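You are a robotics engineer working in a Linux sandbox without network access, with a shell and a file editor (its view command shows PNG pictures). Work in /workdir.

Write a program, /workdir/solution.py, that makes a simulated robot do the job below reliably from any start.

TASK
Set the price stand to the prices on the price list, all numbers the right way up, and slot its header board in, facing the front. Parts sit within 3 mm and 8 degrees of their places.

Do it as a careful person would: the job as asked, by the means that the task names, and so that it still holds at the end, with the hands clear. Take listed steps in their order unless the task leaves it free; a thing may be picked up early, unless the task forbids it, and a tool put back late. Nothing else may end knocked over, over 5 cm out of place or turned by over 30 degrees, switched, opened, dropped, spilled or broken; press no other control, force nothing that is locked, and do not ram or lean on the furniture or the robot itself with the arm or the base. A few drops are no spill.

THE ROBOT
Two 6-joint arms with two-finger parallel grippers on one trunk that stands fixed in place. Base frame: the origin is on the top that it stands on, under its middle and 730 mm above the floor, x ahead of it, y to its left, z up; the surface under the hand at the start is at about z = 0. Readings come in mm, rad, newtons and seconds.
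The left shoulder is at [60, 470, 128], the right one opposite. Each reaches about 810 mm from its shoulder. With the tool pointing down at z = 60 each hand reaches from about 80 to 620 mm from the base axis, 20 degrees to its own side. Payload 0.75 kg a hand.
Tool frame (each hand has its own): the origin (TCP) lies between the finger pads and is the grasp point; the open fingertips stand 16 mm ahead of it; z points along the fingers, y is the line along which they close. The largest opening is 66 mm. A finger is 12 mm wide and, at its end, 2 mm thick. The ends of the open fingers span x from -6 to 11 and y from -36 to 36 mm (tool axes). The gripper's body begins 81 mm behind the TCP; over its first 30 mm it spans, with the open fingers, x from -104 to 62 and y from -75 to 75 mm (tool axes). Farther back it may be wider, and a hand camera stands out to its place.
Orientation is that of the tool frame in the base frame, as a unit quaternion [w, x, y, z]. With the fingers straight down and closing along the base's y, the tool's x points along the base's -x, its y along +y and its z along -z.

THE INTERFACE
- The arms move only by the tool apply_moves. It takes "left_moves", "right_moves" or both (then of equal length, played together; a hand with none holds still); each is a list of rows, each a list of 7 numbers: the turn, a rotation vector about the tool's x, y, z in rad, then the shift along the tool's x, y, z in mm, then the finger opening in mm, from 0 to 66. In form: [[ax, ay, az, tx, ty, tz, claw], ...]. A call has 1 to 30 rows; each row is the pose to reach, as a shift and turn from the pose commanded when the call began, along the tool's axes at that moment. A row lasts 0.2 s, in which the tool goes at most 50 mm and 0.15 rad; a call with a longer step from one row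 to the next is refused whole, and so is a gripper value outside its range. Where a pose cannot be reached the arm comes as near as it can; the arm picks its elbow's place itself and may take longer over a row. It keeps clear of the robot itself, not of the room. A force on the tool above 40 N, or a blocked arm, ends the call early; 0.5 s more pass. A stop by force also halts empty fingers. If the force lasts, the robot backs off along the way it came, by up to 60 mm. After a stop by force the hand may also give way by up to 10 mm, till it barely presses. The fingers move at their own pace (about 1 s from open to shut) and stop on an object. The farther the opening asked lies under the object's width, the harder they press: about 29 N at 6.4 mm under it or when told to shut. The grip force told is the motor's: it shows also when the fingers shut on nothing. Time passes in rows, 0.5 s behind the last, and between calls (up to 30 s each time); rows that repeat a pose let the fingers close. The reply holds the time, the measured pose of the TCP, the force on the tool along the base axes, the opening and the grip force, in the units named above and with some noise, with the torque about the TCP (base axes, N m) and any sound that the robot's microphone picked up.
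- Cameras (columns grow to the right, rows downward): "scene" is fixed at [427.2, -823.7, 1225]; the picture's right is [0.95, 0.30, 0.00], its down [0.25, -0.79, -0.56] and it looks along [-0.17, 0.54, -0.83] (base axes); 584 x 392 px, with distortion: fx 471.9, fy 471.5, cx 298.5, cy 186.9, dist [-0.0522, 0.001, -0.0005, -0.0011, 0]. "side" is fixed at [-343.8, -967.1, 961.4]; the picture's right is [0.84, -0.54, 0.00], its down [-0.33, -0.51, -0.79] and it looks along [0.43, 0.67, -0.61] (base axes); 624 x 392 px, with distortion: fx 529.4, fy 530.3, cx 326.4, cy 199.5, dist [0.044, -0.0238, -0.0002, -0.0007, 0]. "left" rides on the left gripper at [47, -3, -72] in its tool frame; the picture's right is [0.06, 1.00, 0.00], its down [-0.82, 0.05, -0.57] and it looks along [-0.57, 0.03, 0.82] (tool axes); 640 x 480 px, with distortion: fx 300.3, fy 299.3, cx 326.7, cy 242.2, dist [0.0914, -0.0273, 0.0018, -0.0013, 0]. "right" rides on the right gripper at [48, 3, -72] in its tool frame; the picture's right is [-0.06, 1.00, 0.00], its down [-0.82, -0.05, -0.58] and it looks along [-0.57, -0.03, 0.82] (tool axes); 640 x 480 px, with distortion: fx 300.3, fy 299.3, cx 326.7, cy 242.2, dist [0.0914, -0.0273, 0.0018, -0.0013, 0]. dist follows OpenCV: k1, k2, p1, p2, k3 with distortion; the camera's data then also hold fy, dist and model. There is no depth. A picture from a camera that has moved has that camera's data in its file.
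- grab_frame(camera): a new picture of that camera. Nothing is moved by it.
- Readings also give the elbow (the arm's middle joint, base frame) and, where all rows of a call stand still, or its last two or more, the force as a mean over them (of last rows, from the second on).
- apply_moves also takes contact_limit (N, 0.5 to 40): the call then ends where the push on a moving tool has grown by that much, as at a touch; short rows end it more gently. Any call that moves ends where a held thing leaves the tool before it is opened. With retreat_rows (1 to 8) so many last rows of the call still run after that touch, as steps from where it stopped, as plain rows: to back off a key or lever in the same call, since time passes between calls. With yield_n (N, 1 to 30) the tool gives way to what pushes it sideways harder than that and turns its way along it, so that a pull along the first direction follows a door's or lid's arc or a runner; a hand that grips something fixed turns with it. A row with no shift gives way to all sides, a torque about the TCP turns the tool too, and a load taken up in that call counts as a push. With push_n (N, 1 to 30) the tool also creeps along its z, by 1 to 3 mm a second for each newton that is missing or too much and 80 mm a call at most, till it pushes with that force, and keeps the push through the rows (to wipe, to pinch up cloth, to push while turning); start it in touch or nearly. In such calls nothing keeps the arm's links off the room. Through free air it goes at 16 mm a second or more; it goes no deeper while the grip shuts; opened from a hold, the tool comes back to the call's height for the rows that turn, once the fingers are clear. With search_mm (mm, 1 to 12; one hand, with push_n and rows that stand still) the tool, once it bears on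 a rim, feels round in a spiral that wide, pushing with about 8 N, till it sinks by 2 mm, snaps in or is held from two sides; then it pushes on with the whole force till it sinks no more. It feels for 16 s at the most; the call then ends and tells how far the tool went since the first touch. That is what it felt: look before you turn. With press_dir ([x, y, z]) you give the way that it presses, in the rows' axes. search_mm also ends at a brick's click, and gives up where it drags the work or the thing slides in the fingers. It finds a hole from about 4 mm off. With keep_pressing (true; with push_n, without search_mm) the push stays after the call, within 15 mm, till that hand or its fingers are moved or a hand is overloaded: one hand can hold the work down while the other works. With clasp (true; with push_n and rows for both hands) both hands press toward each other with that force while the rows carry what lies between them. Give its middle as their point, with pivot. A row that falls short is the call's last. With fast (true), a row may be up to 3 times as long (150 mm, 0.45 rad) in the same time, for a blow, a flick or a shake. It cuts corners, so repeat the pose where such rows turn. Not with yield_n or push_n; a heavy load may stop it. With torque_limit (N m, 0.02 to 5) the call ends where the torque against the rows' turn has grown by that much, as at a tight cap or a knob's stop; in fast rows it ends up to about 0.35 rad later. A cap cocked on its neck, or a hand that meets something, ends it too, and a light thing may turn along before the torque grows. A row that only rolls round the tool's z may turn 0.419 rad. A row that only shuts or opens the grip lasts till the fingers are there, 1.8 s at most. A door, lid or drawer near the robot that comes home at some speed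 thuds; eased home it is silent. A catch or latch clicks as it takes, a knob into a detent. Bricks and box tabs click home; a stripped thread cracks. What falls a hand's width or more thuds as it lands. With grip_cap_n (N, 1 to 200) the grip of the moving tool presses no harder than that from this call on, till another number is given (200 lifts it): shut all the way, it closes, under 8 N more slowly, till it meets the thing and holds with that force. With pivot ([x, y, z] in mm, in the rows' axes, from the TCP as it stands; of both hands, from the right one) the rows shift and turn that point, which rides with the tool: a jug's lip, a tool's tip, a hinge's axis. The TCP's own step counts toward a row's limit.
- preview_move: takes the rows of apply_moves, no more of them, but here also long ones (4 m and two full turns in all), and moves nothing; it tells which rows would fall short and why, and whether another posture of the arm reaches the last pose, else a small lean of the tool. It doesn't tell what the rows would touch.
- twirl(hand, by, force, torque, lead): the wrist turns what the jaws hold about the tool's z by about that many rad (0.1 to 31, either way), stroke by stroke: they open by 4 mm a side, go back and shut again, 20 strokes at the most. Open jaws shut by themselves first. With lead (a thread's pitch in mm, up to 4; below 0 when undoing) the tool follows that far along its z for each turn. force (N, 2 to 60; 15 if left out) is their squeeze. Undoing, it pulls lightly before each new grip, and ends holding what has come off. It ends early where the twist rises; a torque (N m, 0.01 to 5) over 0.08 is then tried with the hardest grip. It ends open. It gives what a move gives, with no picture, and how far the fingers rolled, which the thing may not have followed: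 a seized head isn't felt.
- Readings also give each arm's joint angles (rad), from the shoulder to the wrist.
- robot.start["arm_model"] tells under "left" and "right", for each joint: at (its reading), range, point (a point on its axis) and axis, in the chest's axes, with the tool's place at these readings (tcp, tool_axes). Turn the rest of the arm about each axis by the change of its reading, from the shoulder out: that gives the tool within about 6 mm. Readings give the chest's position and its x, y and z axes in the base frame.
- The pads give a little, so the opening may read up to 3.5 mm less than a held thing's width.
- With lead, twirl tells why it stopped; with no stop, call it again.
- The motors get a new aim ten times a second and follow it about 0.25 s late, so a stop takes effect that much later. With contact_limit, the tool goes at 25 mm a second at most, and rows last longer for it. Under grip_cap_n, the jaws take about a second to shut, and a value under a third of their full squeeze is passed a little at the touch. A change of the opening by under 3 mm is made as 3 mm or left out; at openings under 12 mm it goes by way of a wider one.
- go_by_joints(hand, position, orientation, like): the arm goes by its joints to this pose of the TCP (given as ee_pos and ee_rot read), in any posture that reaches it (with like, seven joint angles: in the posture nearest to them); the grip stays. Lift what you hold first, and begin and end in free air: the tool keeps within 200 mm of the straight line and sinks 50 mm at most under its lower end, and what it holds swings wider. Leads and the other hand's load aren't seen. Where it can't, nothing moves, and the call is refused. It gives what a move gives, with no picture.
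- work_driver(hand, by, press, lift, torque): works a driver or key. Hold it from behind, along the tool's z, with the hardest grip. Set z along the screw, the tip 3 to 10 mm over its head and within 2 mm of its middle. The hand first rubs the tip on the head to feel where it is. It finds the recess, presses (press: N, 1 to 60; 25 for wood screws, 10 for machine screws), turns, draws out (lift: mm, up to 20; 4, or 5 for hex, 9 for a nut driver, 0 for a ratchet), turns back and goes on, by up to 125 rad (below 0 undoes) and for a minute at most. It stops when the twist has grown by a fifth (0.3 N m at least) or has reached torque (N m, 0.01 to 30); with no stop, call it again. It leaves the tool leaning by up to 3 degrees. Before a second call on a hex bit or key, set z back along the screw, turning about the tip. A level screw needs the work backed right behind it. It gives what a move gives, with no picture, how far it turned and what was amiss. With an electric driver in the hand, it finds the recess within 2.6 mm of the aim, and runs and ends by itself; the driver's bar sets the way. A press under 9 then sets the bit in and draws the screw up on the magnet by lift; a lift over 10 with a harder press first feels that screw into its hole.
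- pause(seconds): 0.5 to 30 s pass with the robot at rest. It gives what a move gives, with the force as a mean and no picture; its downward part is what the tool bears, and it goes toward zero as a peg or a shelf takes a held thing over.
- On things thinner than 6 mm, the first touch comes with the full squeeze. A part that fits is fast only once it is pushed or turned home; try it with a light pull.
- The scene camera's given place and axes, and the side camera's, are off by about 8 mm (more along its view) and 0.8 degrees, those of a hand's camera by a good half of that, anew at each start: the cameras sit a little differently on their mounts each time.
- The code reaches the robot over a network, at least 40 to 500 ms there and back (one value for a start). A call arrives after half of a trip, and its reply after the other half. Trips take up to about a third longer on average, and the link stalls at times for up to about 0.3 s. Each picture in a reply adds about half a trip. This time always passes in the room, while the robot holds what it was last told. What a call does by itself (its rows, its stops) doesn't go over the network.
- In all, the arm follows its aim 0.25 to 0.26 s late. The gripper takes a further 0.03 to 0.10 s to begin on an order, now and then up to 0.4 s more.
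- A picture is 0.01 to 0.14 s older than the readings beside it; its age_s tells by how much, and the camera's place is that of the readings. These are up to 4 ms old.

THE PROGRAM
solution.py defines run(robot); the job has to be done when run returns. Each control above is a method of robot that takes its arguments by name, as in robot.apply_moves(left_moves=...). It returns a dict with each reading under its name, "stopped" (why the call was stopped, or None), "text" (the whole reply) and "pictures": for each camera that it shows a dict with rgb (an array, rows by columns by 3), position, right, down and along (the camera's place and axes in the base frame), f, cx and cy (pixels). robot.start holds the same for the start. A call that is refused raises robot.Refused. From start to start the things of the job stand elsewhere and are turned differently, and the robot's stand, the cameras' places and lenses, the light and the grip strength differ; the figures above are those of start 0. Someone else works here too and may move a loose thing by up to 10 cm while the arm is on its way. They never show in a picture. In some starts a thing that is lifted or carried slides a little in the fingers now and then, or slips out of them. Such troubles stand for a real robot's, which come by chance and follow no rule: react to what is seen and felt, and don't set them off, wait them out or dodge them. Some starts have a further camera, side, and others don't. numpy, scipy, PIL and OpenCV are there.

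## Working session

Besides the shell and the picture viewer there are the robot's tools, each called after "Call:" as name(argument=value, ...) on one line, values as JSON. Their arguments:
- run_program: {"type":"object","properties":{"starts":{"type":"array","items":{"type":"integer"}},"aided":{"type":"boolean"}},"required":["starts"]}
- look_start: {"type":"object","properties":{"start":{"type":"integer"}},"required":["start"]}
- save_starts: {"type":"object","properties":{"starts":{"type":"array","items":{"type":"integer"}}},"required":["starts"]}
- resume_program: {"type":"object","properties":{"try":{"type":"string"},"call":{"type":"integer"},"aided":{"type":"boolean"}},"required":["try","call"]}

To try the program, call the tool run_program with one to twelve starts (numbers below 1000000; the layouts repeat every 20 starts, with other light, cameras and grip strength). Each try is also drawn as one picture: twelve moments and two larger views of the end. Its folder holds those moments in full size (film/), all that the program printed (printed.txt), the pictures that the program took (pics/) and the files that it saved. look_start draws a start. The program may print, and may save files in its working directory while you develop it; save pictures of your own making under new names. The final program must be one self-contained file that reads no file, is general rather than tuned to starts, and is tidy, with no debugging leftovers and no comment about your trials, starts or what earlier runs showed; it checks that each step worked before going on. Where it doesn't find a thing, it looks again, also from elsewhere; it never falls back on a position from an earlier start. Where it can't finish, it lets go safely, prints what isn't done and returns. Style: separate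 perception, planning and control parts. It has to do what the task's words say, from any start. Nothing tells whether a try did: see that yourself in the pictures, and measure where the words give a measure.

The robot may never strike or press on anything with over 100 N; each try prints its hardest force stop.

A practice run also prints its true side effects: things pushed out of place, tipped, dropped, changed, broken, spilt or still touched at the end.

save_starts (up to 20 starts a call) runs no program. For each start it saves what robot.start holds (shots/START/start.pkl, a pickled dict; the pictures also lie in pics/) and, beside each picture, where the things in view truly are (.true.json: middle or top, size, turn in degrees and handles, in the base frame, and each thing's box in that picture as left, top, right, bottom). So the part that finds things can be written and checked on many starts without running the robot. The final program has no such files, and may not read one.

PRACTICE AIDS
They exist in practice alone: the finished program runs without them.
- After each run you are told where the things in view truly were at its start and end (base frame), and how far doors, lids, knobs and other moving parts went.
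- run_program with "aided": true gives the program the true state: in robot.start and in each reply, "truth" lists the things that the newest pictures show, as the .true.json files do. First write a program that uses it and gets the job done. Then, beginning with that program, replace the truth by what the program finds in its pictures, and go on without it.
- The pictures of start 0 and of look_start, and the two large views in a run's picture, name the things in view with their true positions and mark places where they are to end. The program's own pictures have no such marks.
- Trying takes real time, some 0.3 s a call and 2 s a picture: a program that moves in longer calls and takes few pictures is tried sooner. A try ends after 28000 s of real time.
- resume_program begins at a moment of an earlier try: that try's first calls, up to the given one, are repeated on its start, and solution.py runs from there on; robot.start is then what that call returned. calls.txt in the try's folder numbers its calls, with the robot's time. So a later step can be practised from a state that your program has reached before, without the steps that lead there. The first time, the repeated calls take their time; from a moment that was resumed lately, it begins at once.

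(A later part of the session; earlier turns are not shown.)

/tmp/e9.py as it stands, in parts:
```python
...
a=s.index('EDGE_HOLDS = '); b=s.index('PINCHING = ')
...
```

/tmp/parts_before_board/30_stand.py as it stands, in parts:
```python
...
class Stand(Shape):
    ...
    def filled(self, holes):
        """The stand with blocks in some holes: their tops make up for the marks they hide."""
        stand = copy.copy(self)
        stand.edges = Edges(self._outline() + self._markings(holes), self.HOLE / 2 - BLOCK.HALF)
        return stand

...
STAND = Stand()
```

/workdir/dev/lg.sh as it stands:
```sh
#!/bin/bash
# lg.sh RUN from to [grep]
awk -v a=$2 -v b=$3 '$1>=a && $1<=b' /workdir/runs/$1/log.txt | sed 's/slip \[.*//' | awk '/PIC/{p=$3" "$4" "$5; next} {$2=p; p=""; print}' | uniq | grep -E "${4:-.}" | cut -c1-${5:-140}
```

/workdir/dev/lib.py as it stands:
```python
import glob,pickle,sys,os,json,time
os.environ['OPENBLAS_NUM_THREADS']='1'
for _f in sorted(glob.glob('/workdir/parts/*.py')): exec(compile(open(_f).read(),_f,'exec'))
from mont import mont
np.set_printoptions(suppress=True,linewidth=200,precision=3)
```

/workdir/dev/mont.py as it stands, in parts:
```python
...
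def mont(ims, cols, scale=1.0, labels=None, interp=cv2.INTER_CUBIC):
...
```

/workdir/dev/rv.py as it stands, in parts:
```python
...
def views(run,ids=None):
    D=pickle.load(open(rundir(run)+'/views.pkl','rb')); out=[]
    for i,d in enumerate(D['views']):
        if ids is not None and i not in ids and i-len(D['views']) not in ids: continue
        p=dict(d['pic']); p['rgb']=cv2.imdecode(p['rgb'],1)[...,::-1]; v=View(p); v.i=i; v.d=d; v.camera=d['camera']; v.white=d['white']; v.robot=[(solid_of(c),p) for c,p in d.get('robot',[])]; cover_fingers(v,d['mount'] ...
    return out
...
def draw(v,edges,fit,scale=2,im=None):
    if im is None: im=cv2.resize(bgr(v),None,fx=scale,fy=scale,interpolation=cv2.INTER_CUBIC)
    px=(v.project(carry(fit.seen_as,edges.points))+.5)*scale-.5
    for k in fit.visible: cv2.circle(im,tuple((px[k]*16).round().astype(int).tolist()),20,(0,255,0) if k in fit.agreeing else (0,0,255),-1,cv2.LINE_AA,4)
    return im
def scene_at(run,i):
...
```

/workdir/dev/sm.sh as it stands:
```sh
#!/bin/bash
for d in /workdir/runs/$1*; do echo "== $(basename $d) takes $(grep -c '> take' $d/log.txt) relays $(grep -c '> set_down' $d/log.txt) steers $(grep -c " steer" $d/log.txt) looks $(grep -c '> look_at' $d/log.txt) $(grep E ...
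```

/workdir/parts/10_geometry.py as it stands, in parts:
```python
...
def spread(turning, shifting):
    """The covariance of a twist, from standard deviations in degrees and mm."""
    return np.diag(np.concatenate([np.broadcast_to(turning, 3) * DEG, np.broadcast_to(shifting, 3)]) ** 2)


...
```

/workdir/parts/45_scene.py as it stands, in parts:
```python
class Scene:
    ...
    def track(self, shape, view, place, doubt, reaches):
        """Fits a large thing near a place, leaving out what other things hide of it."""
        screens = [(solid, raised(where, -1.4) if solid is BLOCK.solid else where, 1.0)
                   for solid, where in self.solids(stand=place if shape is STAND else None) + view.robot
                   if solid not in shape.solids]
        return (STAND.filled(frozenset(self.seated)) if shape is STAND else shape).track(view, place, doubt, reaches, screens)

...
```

Call:
run_program(starts=[615,738,756,758,770,786])

```text
start 615: the program ran to its end; ended at 982 s after 382 calls; force stops 0; side effects: none; picture: runs/032_start615/film.png
truly, at the start (base frame, mm): price stand middle [264.0, -6.0, 28.0], turned -78.0 degrees; number two block middle [354.0, -312.0, 16.0], turned -66.0 degrees; number seven block middle [277.0, -230.0, 16.0], turned -14.0 degrees; number zero block middle [190.0, -270.0, 16.0], turned -103.0 degrees; number three block middle [390.0, 175.0, 16.0], turned -61.0 degrees; number two block middle [271.0, 158.0, 16.0], turned 174.0 degrees; number zero block middle [242.0, -178.0, 16.0], turned 0.0 degrees; number eight block middle [435.0, 130.0, 16.0], turned -62.0 degrees; number six block middle [169.0, 178.0, 16.0], turned 14.0 degrees; number zero block middle [285.0, 318.0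, 16.0], turned 35.0 degrees; number one block middle [191.0, -190.0, 16.0], turned 2.0 degrees; number zero block middle [323.0, 269.0, 16.0], turned 169.0 degrees; number eight block middle [298.0, -175.0, 16.0], turned -99.0 degrees; number zero block middle [351.0, -224.0, 16.0], turned -110.0 degrees; header board middle [458.0, -271.0, 39.0], turned -107.0 degrees; number nine block middle [345.0, -165.0, 16.0], turned -89.0 degrees
truly, at the end (base frame, mm): price stand middle [264.0, -6.0, 28.0], turned -78.0 degrees; number two block middle [237.0, -53.0, 34.0], turned -78.0 degrees; number seven block middle [189.0, -63.0, 25.0], turned -77.0 degrees; number zero block middle [324.0, -1.0, 52.0], turned -77.0 degrees; number three block middle [230.0, -22.0, 34.0], turned -78.0 degrees; number two block middle [183.0, -33.0, 25.0], turned -78.0 degrees; number zero block middle [243.0, -83.0, 34.0], turned -78.0 degrees; number eight block middle [330.0, -32.0, 52.0], turned -78.0 degrees; number six block middle [283.0, -42.0, 43.0], turned -78.0 degrees; number zero block middle [290.0, -73.0, 43.0], turned -78.0 degrees; number one block middle [317.0, 28.0, 52.0], turned -77.0 degrees; number zero block middle [337.0, -62.0, 52.0], turned -78.0 degrees; number eight block middle [277.0, -12.0, 43.0], turned -78.0 degrees; number zero block middle [196.0, -93.0, 25.0], turned -77.0 degrees; header board middle [418.0, -255.0, 13.0], turned -107.0 degrees; white bonbon middle [300.0, -411.0, 14.0], turned -81.0 degrees
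Stopped because too many steps have failed. Not done: the header board.

start 738: the program ran to its end; ended at 766 s after 322 calls; force stops 0; side effects: none; picture: runs/032_start738/film.png
truly, at the start (base frame, mm): price stand middle [274.0, 109.0, 28.0], turned -97.0 degrees; number two block middle [287.0, -231.0, 16.0], turned -60.0 degrees; number seven block middle [293.0, -135.0, 16.0], turned -16.0 degrees; number zero block middle [330.0, -185.0, 16.0], turned -110.0 degrees; number three block middle [411.0, 260.0, 16.0], turned -89.0 degrees; number two block middle [283.0, 267.0, 16.0], turned -176.0 degrees; number zero block middle [106.0, 32.0, 16.0], turned -15.0 degrees; number eight block middle [465.0, 259.0, 16.0], turned -59.0 degrees; number six block middle [166.0, 264.0, 16.0], turned 31.0 degrees; number zero block middle [342.0, 276.0, 16.0], turned -14.0 degrees; number one block middle [234.0, -71.0, 16.0], turned -23.0 degrees; number zero block middle [417.0, 330.0, 16.0], turned 147.0 degrees; number eight block middle [291.0, -50.0, 16.0], turned -98.0 degrees; number zero block middle [242.0, -128.0, 16.0], turned -95.0 degrees; header board middle [416.0, -167.0, 39.0], turned -85.0 degrees; number nine block middle [345.0, -65.0, 16.0], turned -89.0 degrees
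truly, at the end (base frame, mm): price stand middle [275.0, 110.0, 28.0], turned -96.0 degrees; number two block middle [234.0, 76.0, 34.0], turned -96.0 degrees; number seven block middle [186.0, 81.0, 25.0], turned -96.0 degrees; number zero block middle [278.0, 39.0, 43.0], turned -96.0 degrees; number three block middle [237.0, 107.0, 34.0], turned -96.0 degrees; number two block middle [190.0, 111.0, 25.0], turned -96.0 degrees; number zero block middle [326.0, 34.0, 52.0], turned -96.0 degrees; number eight block middle [330.0, 65.0, 52.0], turned -97.0 degrees; number six block middle [282.0, 70.0, 43.0], turned -96.0 degrees; number zero block middle [230.0, 45.0, 34.0], turned -96.0 degrees; number one block middle [336.0, 126.0, 52.0], turned -97.0 degrees; number zero block middle [183.0, 50.0, 25.0], turned -97.0 degrees; number eight block middle [285.0, 101.0, 43.0], turned -96.0 degrees; number zero block middle [333.0, 96.0, 52.0], turned -96.0 degrees; header board middle [370.0, 100.0, 75.0], turned -96.0 degrees; heart bonbon middle [300.0, -423.0, 14.0], turned -87.0 degrees

start 756: the program ran to its end; ended at 638 s after 283 calls; force stops 0; side effects: none; picture: runs/032_start756/film.png
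truly, at the start (base frame, mm): price stand middle [299.0, -13.0, 28.0], turned -99.0 degrees; number two block middle [132.0, -253.0, 16.0], turned -102.0 degrees; number seven block middle [281.0, -216.0, 16.0], turned 12.0 degrees; number zero block middle [182.0, -257.0, 16.0], turned -64.0 degrees; number three block middle [394.0, 189.0, 16.0], turned -49.0 degrees; number two block middle [291.0, 153.0, 16.0], turned -172.0 degrees; number zero block middle [138.0, -123.0, 16.0], turned 3.0 degrees; number eight block middle [469.0, 155.0, 16.0], turned -123.0 degrees; number six block middle [169.0, 162.0, 16.0], turned -26.0 degrees; number zero block middle [318.0, 345.0, 16.0], turned 27.0 degrees; number one block middle [249.0, -283.0, 16.0], turned -9.0 degrees; number zero block middle [399.0, 144.0, 16.0], turned -157.0 degrees; number eight block middle [206.0, -171.0, 16.0], turned -125.0 degrees; number zero block middle [464.0, -91.0, 16.0], turned -115.0 degrees; header board middle [418.0, -271.0, 39.0], turned -104.0 degrees; number nine block middle [345.0, -165.0, 16.0], turned -89.0 degrees
truly, at the end (base frame, mm): price stand middle [299.0, -13.0, 28.0], turned -99.0 degrees; number two block middle [213.0, -8.0, 25.0], turned -99.0 degrees; number seven block middle [208.0, -39.0, 25.0], turned -99.0 degrees; number zero block middle [251.0, -77.0, 34.0], turned -99.0 degrees; number three block middle [261.0, -15.0, 34.0], turned -99.0 degrees; number two block middle [256.0, -46.0, 34.0], turned -99.0 degrees; number zero block middle [356.0, -30.0, 52.0], turned -99.0 degrees; number eight block middle [351.0, -60.0, 52.0], turned -99.0 degrees; number six block middle [304.0, -53.0, 43.0], turned -98.0 degrees; number zero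 block middle [346.0, -91.0, 52.0], turned -99.0 degrees; number one block middle [361.0, 1.0, 52.0], turned -100.0 degrees; number zero block middle [299.0, -84.0, 43.0], turned -98.0 degrees; number eight block middle [309.0, -23.0, 43.0], turned -99.0 degrees; number zero block middle [204.0, -69.0, 25.0], turned -99.0 degrees; header board middle [393.0, -28.0, 75.0], turned -99.0 degrees; white bonbon middle [300.0, -411.0, 14.0], turned -81.0 degrees

start 758: the program ran to its end; ended at 712 s after 298 calls; force stops 0; side effects: none; picture: runs/032_start758/film.png
truly, at the start (base frame, mm): price stand middle [274.0, 109.0, 28.0], turned -97.0 degrees; number two block middle [287.0, -231.0, 16.0], turned -60.0 degrees; number seven block middle [293.0, -135.0, 16.0], turned -16.0 degrees; number zero block middle [330.0, -185.0, 16.0], turned -110.0 degrees; number three block middle [412.0, 260.0, 16.0], turned -89.0 degrees; number two block middle [283.0, 267.0, 16.0], turned -176.0 degrees; number zero block middle [106.0, 32.0, 16.0], turned -15.0 degrees; number eight block middle [466.0, 259.0, 16.0], turned -59.0 degrees; number six block middle [166.0, 264.0, 16.0], turned 31.0 degrees; number zero block middle [342.0, 276.0, 16.0], turned -14.0 degrees; number one block middle [234.0, -71.0, 16.0], turned -23.0 degrees; number zero block middle [417.0, 330.0, 16.0], turned 147.0 degrees; number eight block middle [291.0, -50.0, 16.0], turned -98.0 degrees; number zero block middle [241.0, -128.0, 16.0], turned -95.0 degrees; header board middle [415.0, -167.0, 39.0], turned -85.0 degrees; number nine block middle [345.0, -65.0, 16.0], turned -89.0 degrees
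truly, at the end (base frame, mm): price stand middle [275.0, 110.0, 28.0], turned -96.0 degrees; number two block middle [234.0, 75.0, 34.0], turned -96.0 degrees; number seven block middle [186.0, 81.0, 25.0], turned -97.0 degrees; number zero block middle [278.0, 39.0, 43.0], turned -96.0 degrees; number three block middle [238.0, 106.0, 34.0], turned -97.0 degrees; number two block middle [190.0, 112.0, 25.0], turned -96.0 degrees; number zero block middle [326.0, 34.0, 52.0], turned -96.0 degrees; number eight block middle [329.0, 65.0, 52.0], turned -96.0 degrees; number six block middle [282.0, 70.0, 43.0], turned -97.0 degrees; number zero block middle [333.0, 96.0, 52.0], turned -96.0 degrees; number one block middle [336.0, 127.0, 52.0], turned -96.0 degrees; number zero block middle [183.0, 50.0, 25.0], turned -97.0 degrees; number eight block middle [285.0, 101.0, 43.0], turned -97.0 degrees; number zero block middle [231.0, 44.0, 34.0], turned -97.0 degrees; header board middle [371.0, 100.0, 75.0], turned -96.0 degrees; heart bonbon middle [299.0, -423.0, 14.0], turned -87.0 degrees

start 770: the program ran to its end; ended at 865 s after 382 calls; force stops 0; side effects: none; picture: runs/032_start770/film.png
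truly, at the start (base frame, mm): price stand middle [315.0, -9.0, 28.0], turned -7.0 degrees; number two block middle [279.0, -344.0, 16.0], turned -106.0 degrees; number seven block middle [166.0, -197.0, 16.0], turned 2.0 degrees; number zero block middle [161.0, -255.0, 16.0], turned -91.0 degrees; number three block middle [401.0, 290.0, 16.0], turned -90.0 degrees; number two block middle [153.0, 108.0, 16.0], turned 145.0 degrees; number zero block middle [147.0, -90.0, 16.0], turned -29.0 degrees; number eight block middle [376.0, 180.0, 16.0], turned -71.0 degrees; number six block middle [175.0, 172.0, 16.0], turned 28.0 degrees; number zero block middle [107.0, 229.0, 16.0], turned -6.0 degrees; number one block middle [220.0, -178.0, 16.0], turned 23.0 degrees; number zero block middle [285.0, 153.0, 16.0], turned -179.0 degrees; number eight block middle [290.0, -187.0, 16.0], turned -128.0 degrees; number zero block middle [447.0, -167.0, 16.0], turned -126.0 degrees; header board middle [436.0, -282.0, 39.0], turned -86.0 degrees; header holder middle [436.0, -282.0, 9.0], turned -86.0 degrees
truly, at the end (base frame, mm): price stand middle [315.0, -9.0, 28.0], turned -7.0 degrees; number two block middle [313.0, -94.0, 25.0], turned -7.0 degrees; number seven block middle [344.0, -98.0, 25.0], turned -7.0 degrees; number zero block middle [331.0, 49.0, 52.0], turned -7.0 degrees; number three block middle [318.0, -46.0, 34.0], turned -7.0 degrees; number two block middle [350.0, -50.0, 34.0], turned -7.0 degrees; number zero block middle [393.0, 41.0, 52.0], turned -7.0 degrees; number eight block middle [324.0, 1.0, 43.0], turned -7.0 degrees; number six block middle [355.0, -3.0, 43.0], turned -7.0 degrees; number zero block middle [381.0, -55.0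, 34.0], turned -7.0 degrees; number one block middle [300.0, 53.0, 52.0], turned -7.0 degrees; number zero block middle [387.0, -7.0, 43.0], turned -7.0 degrees; number eight block middle [362.0, 45.0, 52.0], turned -7.0 degrees; number zero block middle [374.0, -102.0, 25.0], turned -8.0 degrees; header board middle [328.0, 86.0, 75.0], turned -7.0 degrees; white bonbon middle [300.0, -411.0, 14.0], turned -81.0 degrees

start 786: the program ran to its end; ended at 625 s after 282 calls; force stops 0; side effects: none; picture: runs/032_start786/film.png
truly, at the start (base frame, mm): price stand middle [343.0, 0.0, 28.0], turned -102.0 degrees; number two block middle [134.0, -284.0, 16.0], turned -105.0 degrees; number seven block middle [299.0, -226.0, 16.0], turned 2.0 degrees; number zero block middle [190.0, -271.0, 16.0], turned -105.0 degrees; number three block middle [388.0, 311.0, 16.0], turned -60.0 degrees; number two block middle [286.0, 181.0, 16.0], turned 139.0 degrees; number zero block middle [113.0, -96.0, 16.0], turned 0.0 degrees; number eight block middle [452.0, 177.0, 16.0], turned -88.0 degrees; number six block middle [180.0, 152.0, 16.0], turned -18.0 degrees; number zero block middle [101.0, 270.0, 16.0], turned 19.0 degrees; number one block middle [163.0, -120.0, 16.0], turned -18.0 degrees; number zero block middle [398.0, 235.0, 16.0], turned -168.0 degrees; number eight block middle [173.0, -59.0, 16.0], turned -60.0 degrees; number zero block middle [355.0, -226.0, 16.0], turned -110.0 degrees; header board middle [436.0, -271.0, 39.0], turned -89.0 degrees; number nine block middle [345.0, -165.0, 16.0], turned -89.0 degrees
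truly, at the end (base frame, mm): price stand middle [343.0, 0.0, 28.0], turned -102.0 degrees; number two block middle [259.0, 9.0, 25.0], turned -102.0 degrees; number seven block middle [252.0, -21.0, 25.0], turned -101.0 degrees; number zero block middle [246.0, -51.0, 25.0], turned -102.0 degrees; number three block middle [305.0, 0.0, 34.0], turned -103.0 degrees; number two block middle [299.0, -30.0, 34.0], turned -101.0 degrees; number zero block middle [387.0, -80.0, 52.0], turned -101.0 degrees; number eight block middle [393.0, -50.0, 52.0], turned -102.0 degrees; number six block middle [346.0, -40.0, 43.0], turned -101.0 degrees; number zero block middle [340.0, -71.0, 43.0], turned -101.0 degrees; number one block middle [405.0, 11.0, 52.0], turned -102.0 degrees; number zero block middle [400.0, -19.0, 52.0], turned -101.0 degrees; number eight block middle [352.0, -10.0, 43.0], turned -102.0 degrees; number zero block middle [293.0, -61.0, 34.0], turned -102.0 degrees; header board middle [437.0, -19.0, 75.0], turned -102.0 degrees; white bonbon middle [300.0, -411.0, 14.0], turned -81.0 degrees
```

```bash
cd /workdir; ls runs | tail -28 | tr '\n' ' '; for r in 605 614 618; do ls -la --time-style=full-iso runs/026_start$r | head -12; tail -2 runs/026_start$r/log.txt | cut -c1-150; done; free -m; dev/sm.sh 032 120 10; n=$(grep -n "> take$" runs/032_start615/log.txt | head -1 | awk '{print $1}' | cut -d: -f2); dev/lg.sh 032_start615 $n 400 "." 170 | grep -v "follow" | head -90
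```

```text
024_start515 024_start517 025_start600 025_start601 025_start602 025_start604 025_start608 025_start609 025_start610 025_start611 026_start603 026_start605 026_start606 026_start607 026_start612 026_start613 026_start614 026_start615 026_start616 026_start617 026_start618 026_start619 032_start615 032_start738 032_start756 032_start758 032_start770 032_start786 total 200
drwxr-xr-x   4 agent agent   4096 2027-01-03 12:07:06.010736952 +0000 .
drwxr-xr-x 100 agent agent   4096 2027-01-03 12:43:29.390841331 +0000 ..
drwxr-xr-x   2 agent agent  12288 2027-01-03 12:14:57.694759501 +0000 .link
-rw-r--r--   1 agent agent  27761 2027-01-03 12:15:02.186759716 +0000 log.txt
drwxr-xr-x   2 agent agent   4096 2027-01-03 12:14:57.684626591 +0000 pics
-rw-r--r--   1 agent agent      0 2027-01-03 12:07:05.005127865 +0000 printed.txt
-rw-r--r--   1 agent agent 145620 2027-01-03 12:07:04.667231402 +0000 solution.py
194  409.4   . follow r P(256.5,44.8,93.4 yaw97.9 tilt172.5) err [-0.2, -0.4, -2.4] 0.13 F [0.0, 1.0, -5.0] w 28.90
195  409.4   PIC 41 right
total 196
drwxr-xr-x   4 agent agent   4096 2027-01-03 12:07:06.222736962 +0000 .
drwxr-xr-x 100 agent agent   4096 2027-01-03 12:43:29.390841331 +0000 ..
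drwxr-xr-x   2 agent agent  12288 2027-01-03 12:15:04.602759831 +0000 .link
-rw-r--r--   1 agent agent  24254 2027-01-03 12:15:07.806759985 +0000 log.txt
drwxr-xr-x   2 agent agent   4096 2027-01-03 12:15:03.978759802 +0000 pics
-rw-r--r--   1 agent agent      0 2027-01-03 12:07:05.266736916 +0000 printed.txt
-rw-r--r--   1 agent agent 145620 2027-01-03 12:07:04.934266420 +0000 solution.py
176  435.4   . follow r P(308.0,36.9,102.4 yaw-97.4 tilt172.9) err [0.1, -2.5, -3.4] 0.66 F [-7.0, -15.0, -2.0] w 20.80
177  435.4     PIC 37 right
total 200
drwxr-xr-x   4 agent agent   4096 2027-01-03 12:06:53.770736367 +0000 .
drwxr-xr-x 100 agent agent   4096 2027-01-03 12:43:29.390841331 +0000 ..
drwxr-xr-x   2 agent agent  12288 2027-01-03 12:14:46.902758985 +0000 .link
-rw-r--r--   1 agent agent  26380 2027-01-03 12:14:48.554759064 +0000 log.txt
drwxr-xr-x   2 agent agent   4096 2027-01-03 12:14:46.878759630 +0000 pics
-rw-r--r--   1 agent agent      0 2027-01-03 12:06:52.903244022 +0000 printed.txt
-rw-r--r--   1 agent agent 145620 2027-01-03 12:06:52.600335961 +0000 solution.py
180  387.0   . follow l P(350.1,81.6,99.3 yaw-97.8 tilt173.0) err [0.0, 2.1, -1.9] 0.36 F [-1.0, 0.0, -6.0] w 29.00
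181  387.0   PIC 41 left
               total        used        free      shared  buff/cache   available
Mem:            3984         374        3400          13         448        3610
Swap:              0           0           0
== 032_start615 takes 14 relays 0 steers 84 looks 14 382  981.8 END cpu 99.47
      1 362  934.5 !!! Stuck too many steps have failed
== 032_start738 takes 15 relays 0 steers 93 looks 3 322  766.1 END cpu 91.71
      1  48  129.3   !!! Setback the block has gone
== 032_start756 takes 14 relays 0 steers 73 looks 4 283  637.8 END cpu 76.80
== 032_start758 takes 14 relays 0 steers 82 looks 3 298  712.3 END cpu 83.86
== 032_start770 takes 16 relays 1 steers 120 looks 4 382  865.3 END cpu 88.45
      1  33   89.7   !!! Setback the block has gone
      1 304  674.4   !!! Setback the block didn't go in
== 032_start786 takes 14 relays 0 steers 74 looks 3 282  625.2 END cpu 76.28
248 PIC 52 right sees price stand
248  < look_at = True cpu1.0
248  block track 7 Fit(68/68 P(1.4,-86.0,185.7 yaw-170.5 tilt139.4)) [0.3, -2.1, -0.3, 0.8, -0.5, 0.4] 0.99
248  < block_in_hole [0 1] = True
248  block track 2 Fit(94/94 P(32.5,-80.1,191.4 yaw-169.6 tilt140.7)) [1.1, 0.3, 0.5, -0.3, 0.1, -0.3] 0.99
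248  < block_in_hole [0 2] = True
248  block track 0 Fit(76/76 P(-39.1,-49.8,205.6 yaw-169.0 tilt139.8)) [0.1, 0.2, -0.3, -0.3, 0.3, -0.2] 0.99
248  < block_in_hole [1 0] = True
248  block track 3 Fit(92/92 P(20.9,-38.4,215.0 yaw-169.4 tilt140.6)) [1.0, 0.0, -0.0, -0.1, 0.6, -0.4] 0.99
248  < block_in_hole [1 2] = True
248  block track 0 Fit(76/76 P(-62.2,33.0,252.0 yaw-169.0 tilt139.8)) [0.3, -0.3, -0.8, 0.3, 0.2, -0.2] 0.98
248  < block_in_hole [3 0] = True
248  block track 1 Fit(85/85 P(28.4,49.6,265.6 yaw-170.2 tilt140.1)) [0.5, -0.1, 0.9, 0.1, -0.1, -0.4] 0.98
248  < block_in_hole [3 3] = True
248  < choose = None
248  > take
248  > look_at [460.9, -269.2, 42.6] [0.7, -0.2, -0.7] 230
250 PIC 53 right sees header board
250  < look_at = True
250  < plan [81 items] = T(G(R P(34.3,0.0,50.4 yaw180.0 tilt170.0) o30.0 c0.30) o30.0 c0.74 via None)
250  > straddle right P(461.5,-269.2,7.6 yaw-106.7 tilt1.0) G(R P(34.3,0.0,50.4 yaw180.0 tilt170.0) o30.0 c0.30) [-0.0, 0.0, 1.0]
253 PIC 54 right sees
253  < from_hold Hold P(461.5,-269.2,7.6 yaw-106.7 tilt1.0) M [20 12 6 3 2] = P(460.9,-268.9,7.6 yaw-107.2 tilt1.0)
256  . steer r P(449.8,-301.6,57.9 yaw73.0 tilt169.8) err [-2.0, -0.8, -2.8] 0.95 F [-8.0, -4.0, 0.0] w 30.00
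257  < straddle = None
258  < take = None cpu1.4
258  > insert right
261 PIC 55 left sees
261  < watch left [18 items] M = Fit(122/127 P(-2.4,-4.5,265.5 yaw172.0 tilt125.2))
262 PIC 56 right sees price stand
262  < from_hold Hold P(356.3,13.7,84.3 yaw-77.3 tilt4.2) M [6 3 2] = P(356.6,13.7,84.1 yaw-77.4 tilt4.2)
262  < measure_load right = None in_hand P(24.0,0.4,54.5 yaw-179.9 tilt166.3) rel [-0.3, -4.1, -0.2, 3.0, -1.7, 28.2] cpu1.7
263  > locate price stand [263.8, -4.5, 0.2]
263  > search [263.8, -4.5, 0.2] function
263  > look_at [263.8, -4.5, 0.2] [-0.0, -0.0, -1.0] 250
266 PIC 57 right sees price stand
266  < look_at = True
266  < search = True
266  < locate = None
266  < insert = None cpu2.4
266  > insert right
269 PIC 58 left sees price stand
269  < watch left [18 items] M = Fit(124/125 P(0.4,-4.9,265.7 yaw175.0 tilt125.1))
270 PIC 59 right sees price stand
270  < from_hold Hold P(356.9,15.0,85.7 yaw-77.4 tilt1.0) M [6 3 2] = P(356.5,15.0,86.0 yaw-77.2 tilt0.9)
270  < measure_load right = P(263.7,-4.5,0.2 yaw-77.2 tilt0.2) in_hand P(24.2,0.0,54.7 yaw179.9 tilt165.8) rel [-0.5, -0.6, -0.0, 1.8, -1.4, 30.0] cpu1.8
272  . steer r P(365.6,-18.8,109.1 yaw102.7 tilt165.9) err [0.4, -0.5, 0.0] 0.28 F [2.0, 2.0, 4.0] w 4.00
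273 PIC 60 left sees
273  < watch left [18 items] M = Fit(122/122 P(2.5,-23.6,280.5 yaw175.4 tilt125.3))
274 PIC 61 right sees price stand
274  < from_hold Hold P(358.0,16.7,62.3 yaw-77.4 tilt0.0) M [6 3 2] = P(358.0,16.7,62.2 yaw-77.4 tilt0.0)
274  < measure_load right = None in_hand P(24.2,0.1,54.4 yaw179.9 tilt166.0) rel [0.1, 0.1, -0.2, 0.4, 0.5, 6.3] cpu1.5
275  > locate price stand [263.7, -4.5, 0.2]
275  > search [263.7, -4.5, 0.2] function
275  > look_at [263.7, -4.5, 0.2] [-0.0, -0.0, -1.0] 250
278 PIC 62 right sees price stand
278  < look_at = True
278  < search = True
278  < locate = None
278  < insert = None cpu4.0
278  > insert right
281 PIC 63 left sees
281  < watch left [18 items] M = Fit(124/125 P(0.0,-5.8,264.0 yaw175.2 tilt124.4))
282 PIC 64 right sees price stand
282  < from_hold Hold P(358.4,13.9,85.4 yaw-77.5 tilt0.7) M [6 3 2] = P(358.4,13.9,85.3 yaw-77.5 tilt0.7)
282  < measure_load right = None in_hand P(23.8,0.2,54.5 yaw180.0 tilt165.8) rel [-0.4, -0.2, -0.3, 3.3, 0.2, 29.4] cpu1.7
283  > locate price stand [263.7, -4.5, 0.2]
283  > search [263.7, -4.5, 0.2] function
283  > look_at [263.7, -4.5, 0.2] [-0.0, -0.0, -1.0] 250
286 PIC 65 right sees price stand
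286  < look_at = True
286  < search = True
286  < locate = None
286  < insert = None cpu2.4
286  > insert right
289 PIC 66 left sees price stand
289  < watch left [18 items] M = Fit(124/125 P(-0.8,-3.9,265.1 yaw175.1 tilt125.2))
290 PIC 67 right sees price stand
290  < from_hold Hold P(358.4,14.4,83.6 yaw-77.5 tilt0.7) M [6 3 2] = P(358.4,14.4,83.6 yaw-77.4 tilt0.7)
290  < measure_load right = P(263.7,-4.5,0.2 yaw-77.2 tilt0.2) in_hand P(23.9,0.2,54.5 yaw179.9 tilt165.7) rel [-0.4, -0.3, -0.2, 2.9, 0.4, 27.6] cpu1.8
292  . steer r P(365.4,-18.7,108.9 yaw102.7 tilt165.8) err [-0.2, -1.1, -0.9] 0.36 F [2.0, 3.0, 4.0] w 4.00
293 PIC 68 left sees
293  < watch left [18 items] M = Fit(122/122 P(1.5,-23.0,277.3 yaw175.4 tilt125.4))
294 PIC 69 right sees price stand
294  < from_hold Hold P(357.5,16.1,61.1 yaw-77.5 tilt0.1) M [6 3 2] = P(357.4,16.1,61.1 yaw-77.5 tilt0.1)
294  < measure_load right = None in_hand P(24.2,0.2,54.5 yaw179.9 tilt165.9) rel [0.1, 0.0, -0.4, 0.8, -0.1, 5.2] cpu1.4
295  > locate price stand [263.6, -4.5, 0.2]
295  > search [263.6, -4.5, 0.2] function
295  > look_at [263.6, -4.5, 0.2] [-0.0, -0.0, -1.0] 250
298 PIC 70 right sees price stand
```

```bash
cd /workdir; dev/lg.sh 032_start615 358 400 "." 150 | tail -32; cd dev; cat > t54.py <<'E'
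from rv import *
run='032_start615'; ims=[]
for v in views(run,[55,58,60,63]):
    S,M,d=scene_at(run,v.i); S.seated={k:x for k,x in S.seated.items()}
    st=STAND.filled(frozenset(S.seated)); st.proves=lambda f:True
    f=S.track(STAND,v,S.stand,spread(.5,3),(12,8,4,2)); print(v.i,f.share,[(int((st.edges.kind[f.agreeing]==k).sum()),int((st.edges.kind[f.visible]==k).sum())) for k in range(4)])
    ims.append(draw(v,st.edges,f))
cv2.imwrite('/workdir/v/a.png',mont(ims[2:],2,0.65,[60,63]))
E
python3 t54.py
```

```text
359  . follow r P(366.4,-20.4,147.9 yaw102.1 tilt161.0) err [-0.8, -1.1, -2.4] 0.36 F [4.0, 3.0, -5.0] w 4.00
359  > locate price stand [263.4, -4.4, 0.2]
359  > search [263.4, -4.4, 0.2] function
359  > look_at [263.4, -4.4, 0.2] [-0.0, -0.0, -1.0] 250
360  . follow l P(285.0,400.0,210.0 yaw90.0 tilt180.0) err [-1.4, 0.2, 0.3] 0.21 F [6.0, -4.0, 4.0] w 66.00
361  . follow r P(264.0,-23.1,170.9 yaw90.0 tilt170.0) err [-0.2, -1.7, -1.5] 0.18 F [8.0, 12.0, 2.0] w 4.00
362 PIC 95 right sees price stand
362  < look_at = True
362  < search = True
362  < locate = None
362  < insert = None cpu3.7
362  !!! Stuck too many steps have failed
363  . follow r P(452.8,-302.5,100.7 yaw72.9 tilt160.9) err [0.2, -0.4, -1.0] 0.13 F [1.0, 1.0, 4.0] w 4.00
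364  . follow r P(452.8,-302.5,79.7 yaw72.9 tilt160.9) err [0.4, -0.6, -0.9] 0.22 F [1.0, 1.0, 4.0] w 4.00
365  . steer r P(452.8,-302.5,69.7 yaw72.9 tilt160.9) err [-0.1, -0.4, -0.4] 0.79 F [3.0, 0.0, 4.0] w 4.00
366  . steer r P(452.8,-302.5,55.7 yaw72.9 tilt160.9) err [2.7, 1.4, 10.0] 1.42 F [0.0, -1.0, 14.0] w 4.00
367  . steer r P(455.3,-302.5,55.7 yaw72.9 tilt160.9) err [2.7, 2.5, 9.7] 1.09 F [-2.0, 0.0, 14.0] w 4.00
368  . steer r P(454.0,-300.3,55.7 yaw72.9 tilt160.9) err [4.4, 0.7, 9.6] 1.12 F [4.0, -0.0, 14.0] w 4.00
369  . steer r P(451.5,-300.3,55.7 yaw72.9 tilt160.9) err [6.3, 0.8, 9.6] 1.71 F [8.0, 1.0, 12.0] w 4.00
370  . steer r P(450.3,-302.5,55.7 yaw72.9 tilt160.9) err [5.5, 2.7, 9.5] 0.60 F [9.0, 3.0, 5.0] w 4.00
371  . steer r P(451.5,-304.7,55.7 yaw72.9 tilt160.9) err [4.2, 4.8, 9.4] 1.55 F [5.0, 2.0, 15.0] w 4.00
372  . steer r P(454.0,-304.7,55.7 yaw72.9 tilt160.9) err [2.2, 4.8, 9.3] 1.14 F [3.0, 3.0, 14.0] w 4.00
373  . steer r P(456.8,-302.5,55.7 yaw72.9 tilt160.9) err [1.1, 3.1, 9.5] 0.90 F [-3.0, 0.0, 15.0] w 4.00
374  . steer r P(454.8,-299.0,55.7 yaw72.9 tilt160.9) err [3.6, 0.1, 9.4] 1.13 F [3.0, -1.0, 14.0] w 4.00
375  . steer r P(450.8,-299.0,55.7 yaw72.9 tilt160.9) err [7.1, 0.2, 9.2] 1.72 F [7.0, 0.0, 11.0] w 4.00
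376  . steer r P(448.8,-302.5,55.7 yaw72.9 tilt160.9) err [5.9, 3.2, 9.1] 0.30 F [9.0, 3.0, 3.0] w 4.00
377  . steer r P(450.8,-305.9,55.7 yaw72.9 tilt160.9) err [3.7, 6.5, 8.9] 1.38 F [5.0, 4.0, 13.0] w 4.00
378  . steer r P(454.8,-305.9,55.7 yaw72.9 tilt160.9) err [1.4, 6.4, 8.8] 1.09 F [3.0, 1.0, 15.0] w 4.00
378  < feel_down P(452.8,-302.5,55.7 yaw72.9 tilt160.9) [2.50 4] = False
380  . follow r P(454.1,-305.0,100.3 yaw73.1 tilt160.8) err [-0.9, -1.0, -1.3] 0.26 F [-1.0, -0.0, -5.0] w 30.00
382  . follow r P(285.0,-400.0,210.0 yaw-90.0 tilt180.0) err [0.4, -1.2, 1.4] 0.67 F [7.0, 1.0, 2.0] w 30.00
382  END cpu 99.47
55 0.6738461538461539 [(139, 240), (55, 55), (0, 0), (25, 30)]
58 0.7859327217125383 [(175, 241), (53, 53), (0, 0), (29, 33)]
60 0.6825938566552902 [(138, 224), (33, 36), (0, 0), (29, 33)]
63 0.6944444444444444 [(145, 239), (54, 54), (0, 0), (26, 31)]
```

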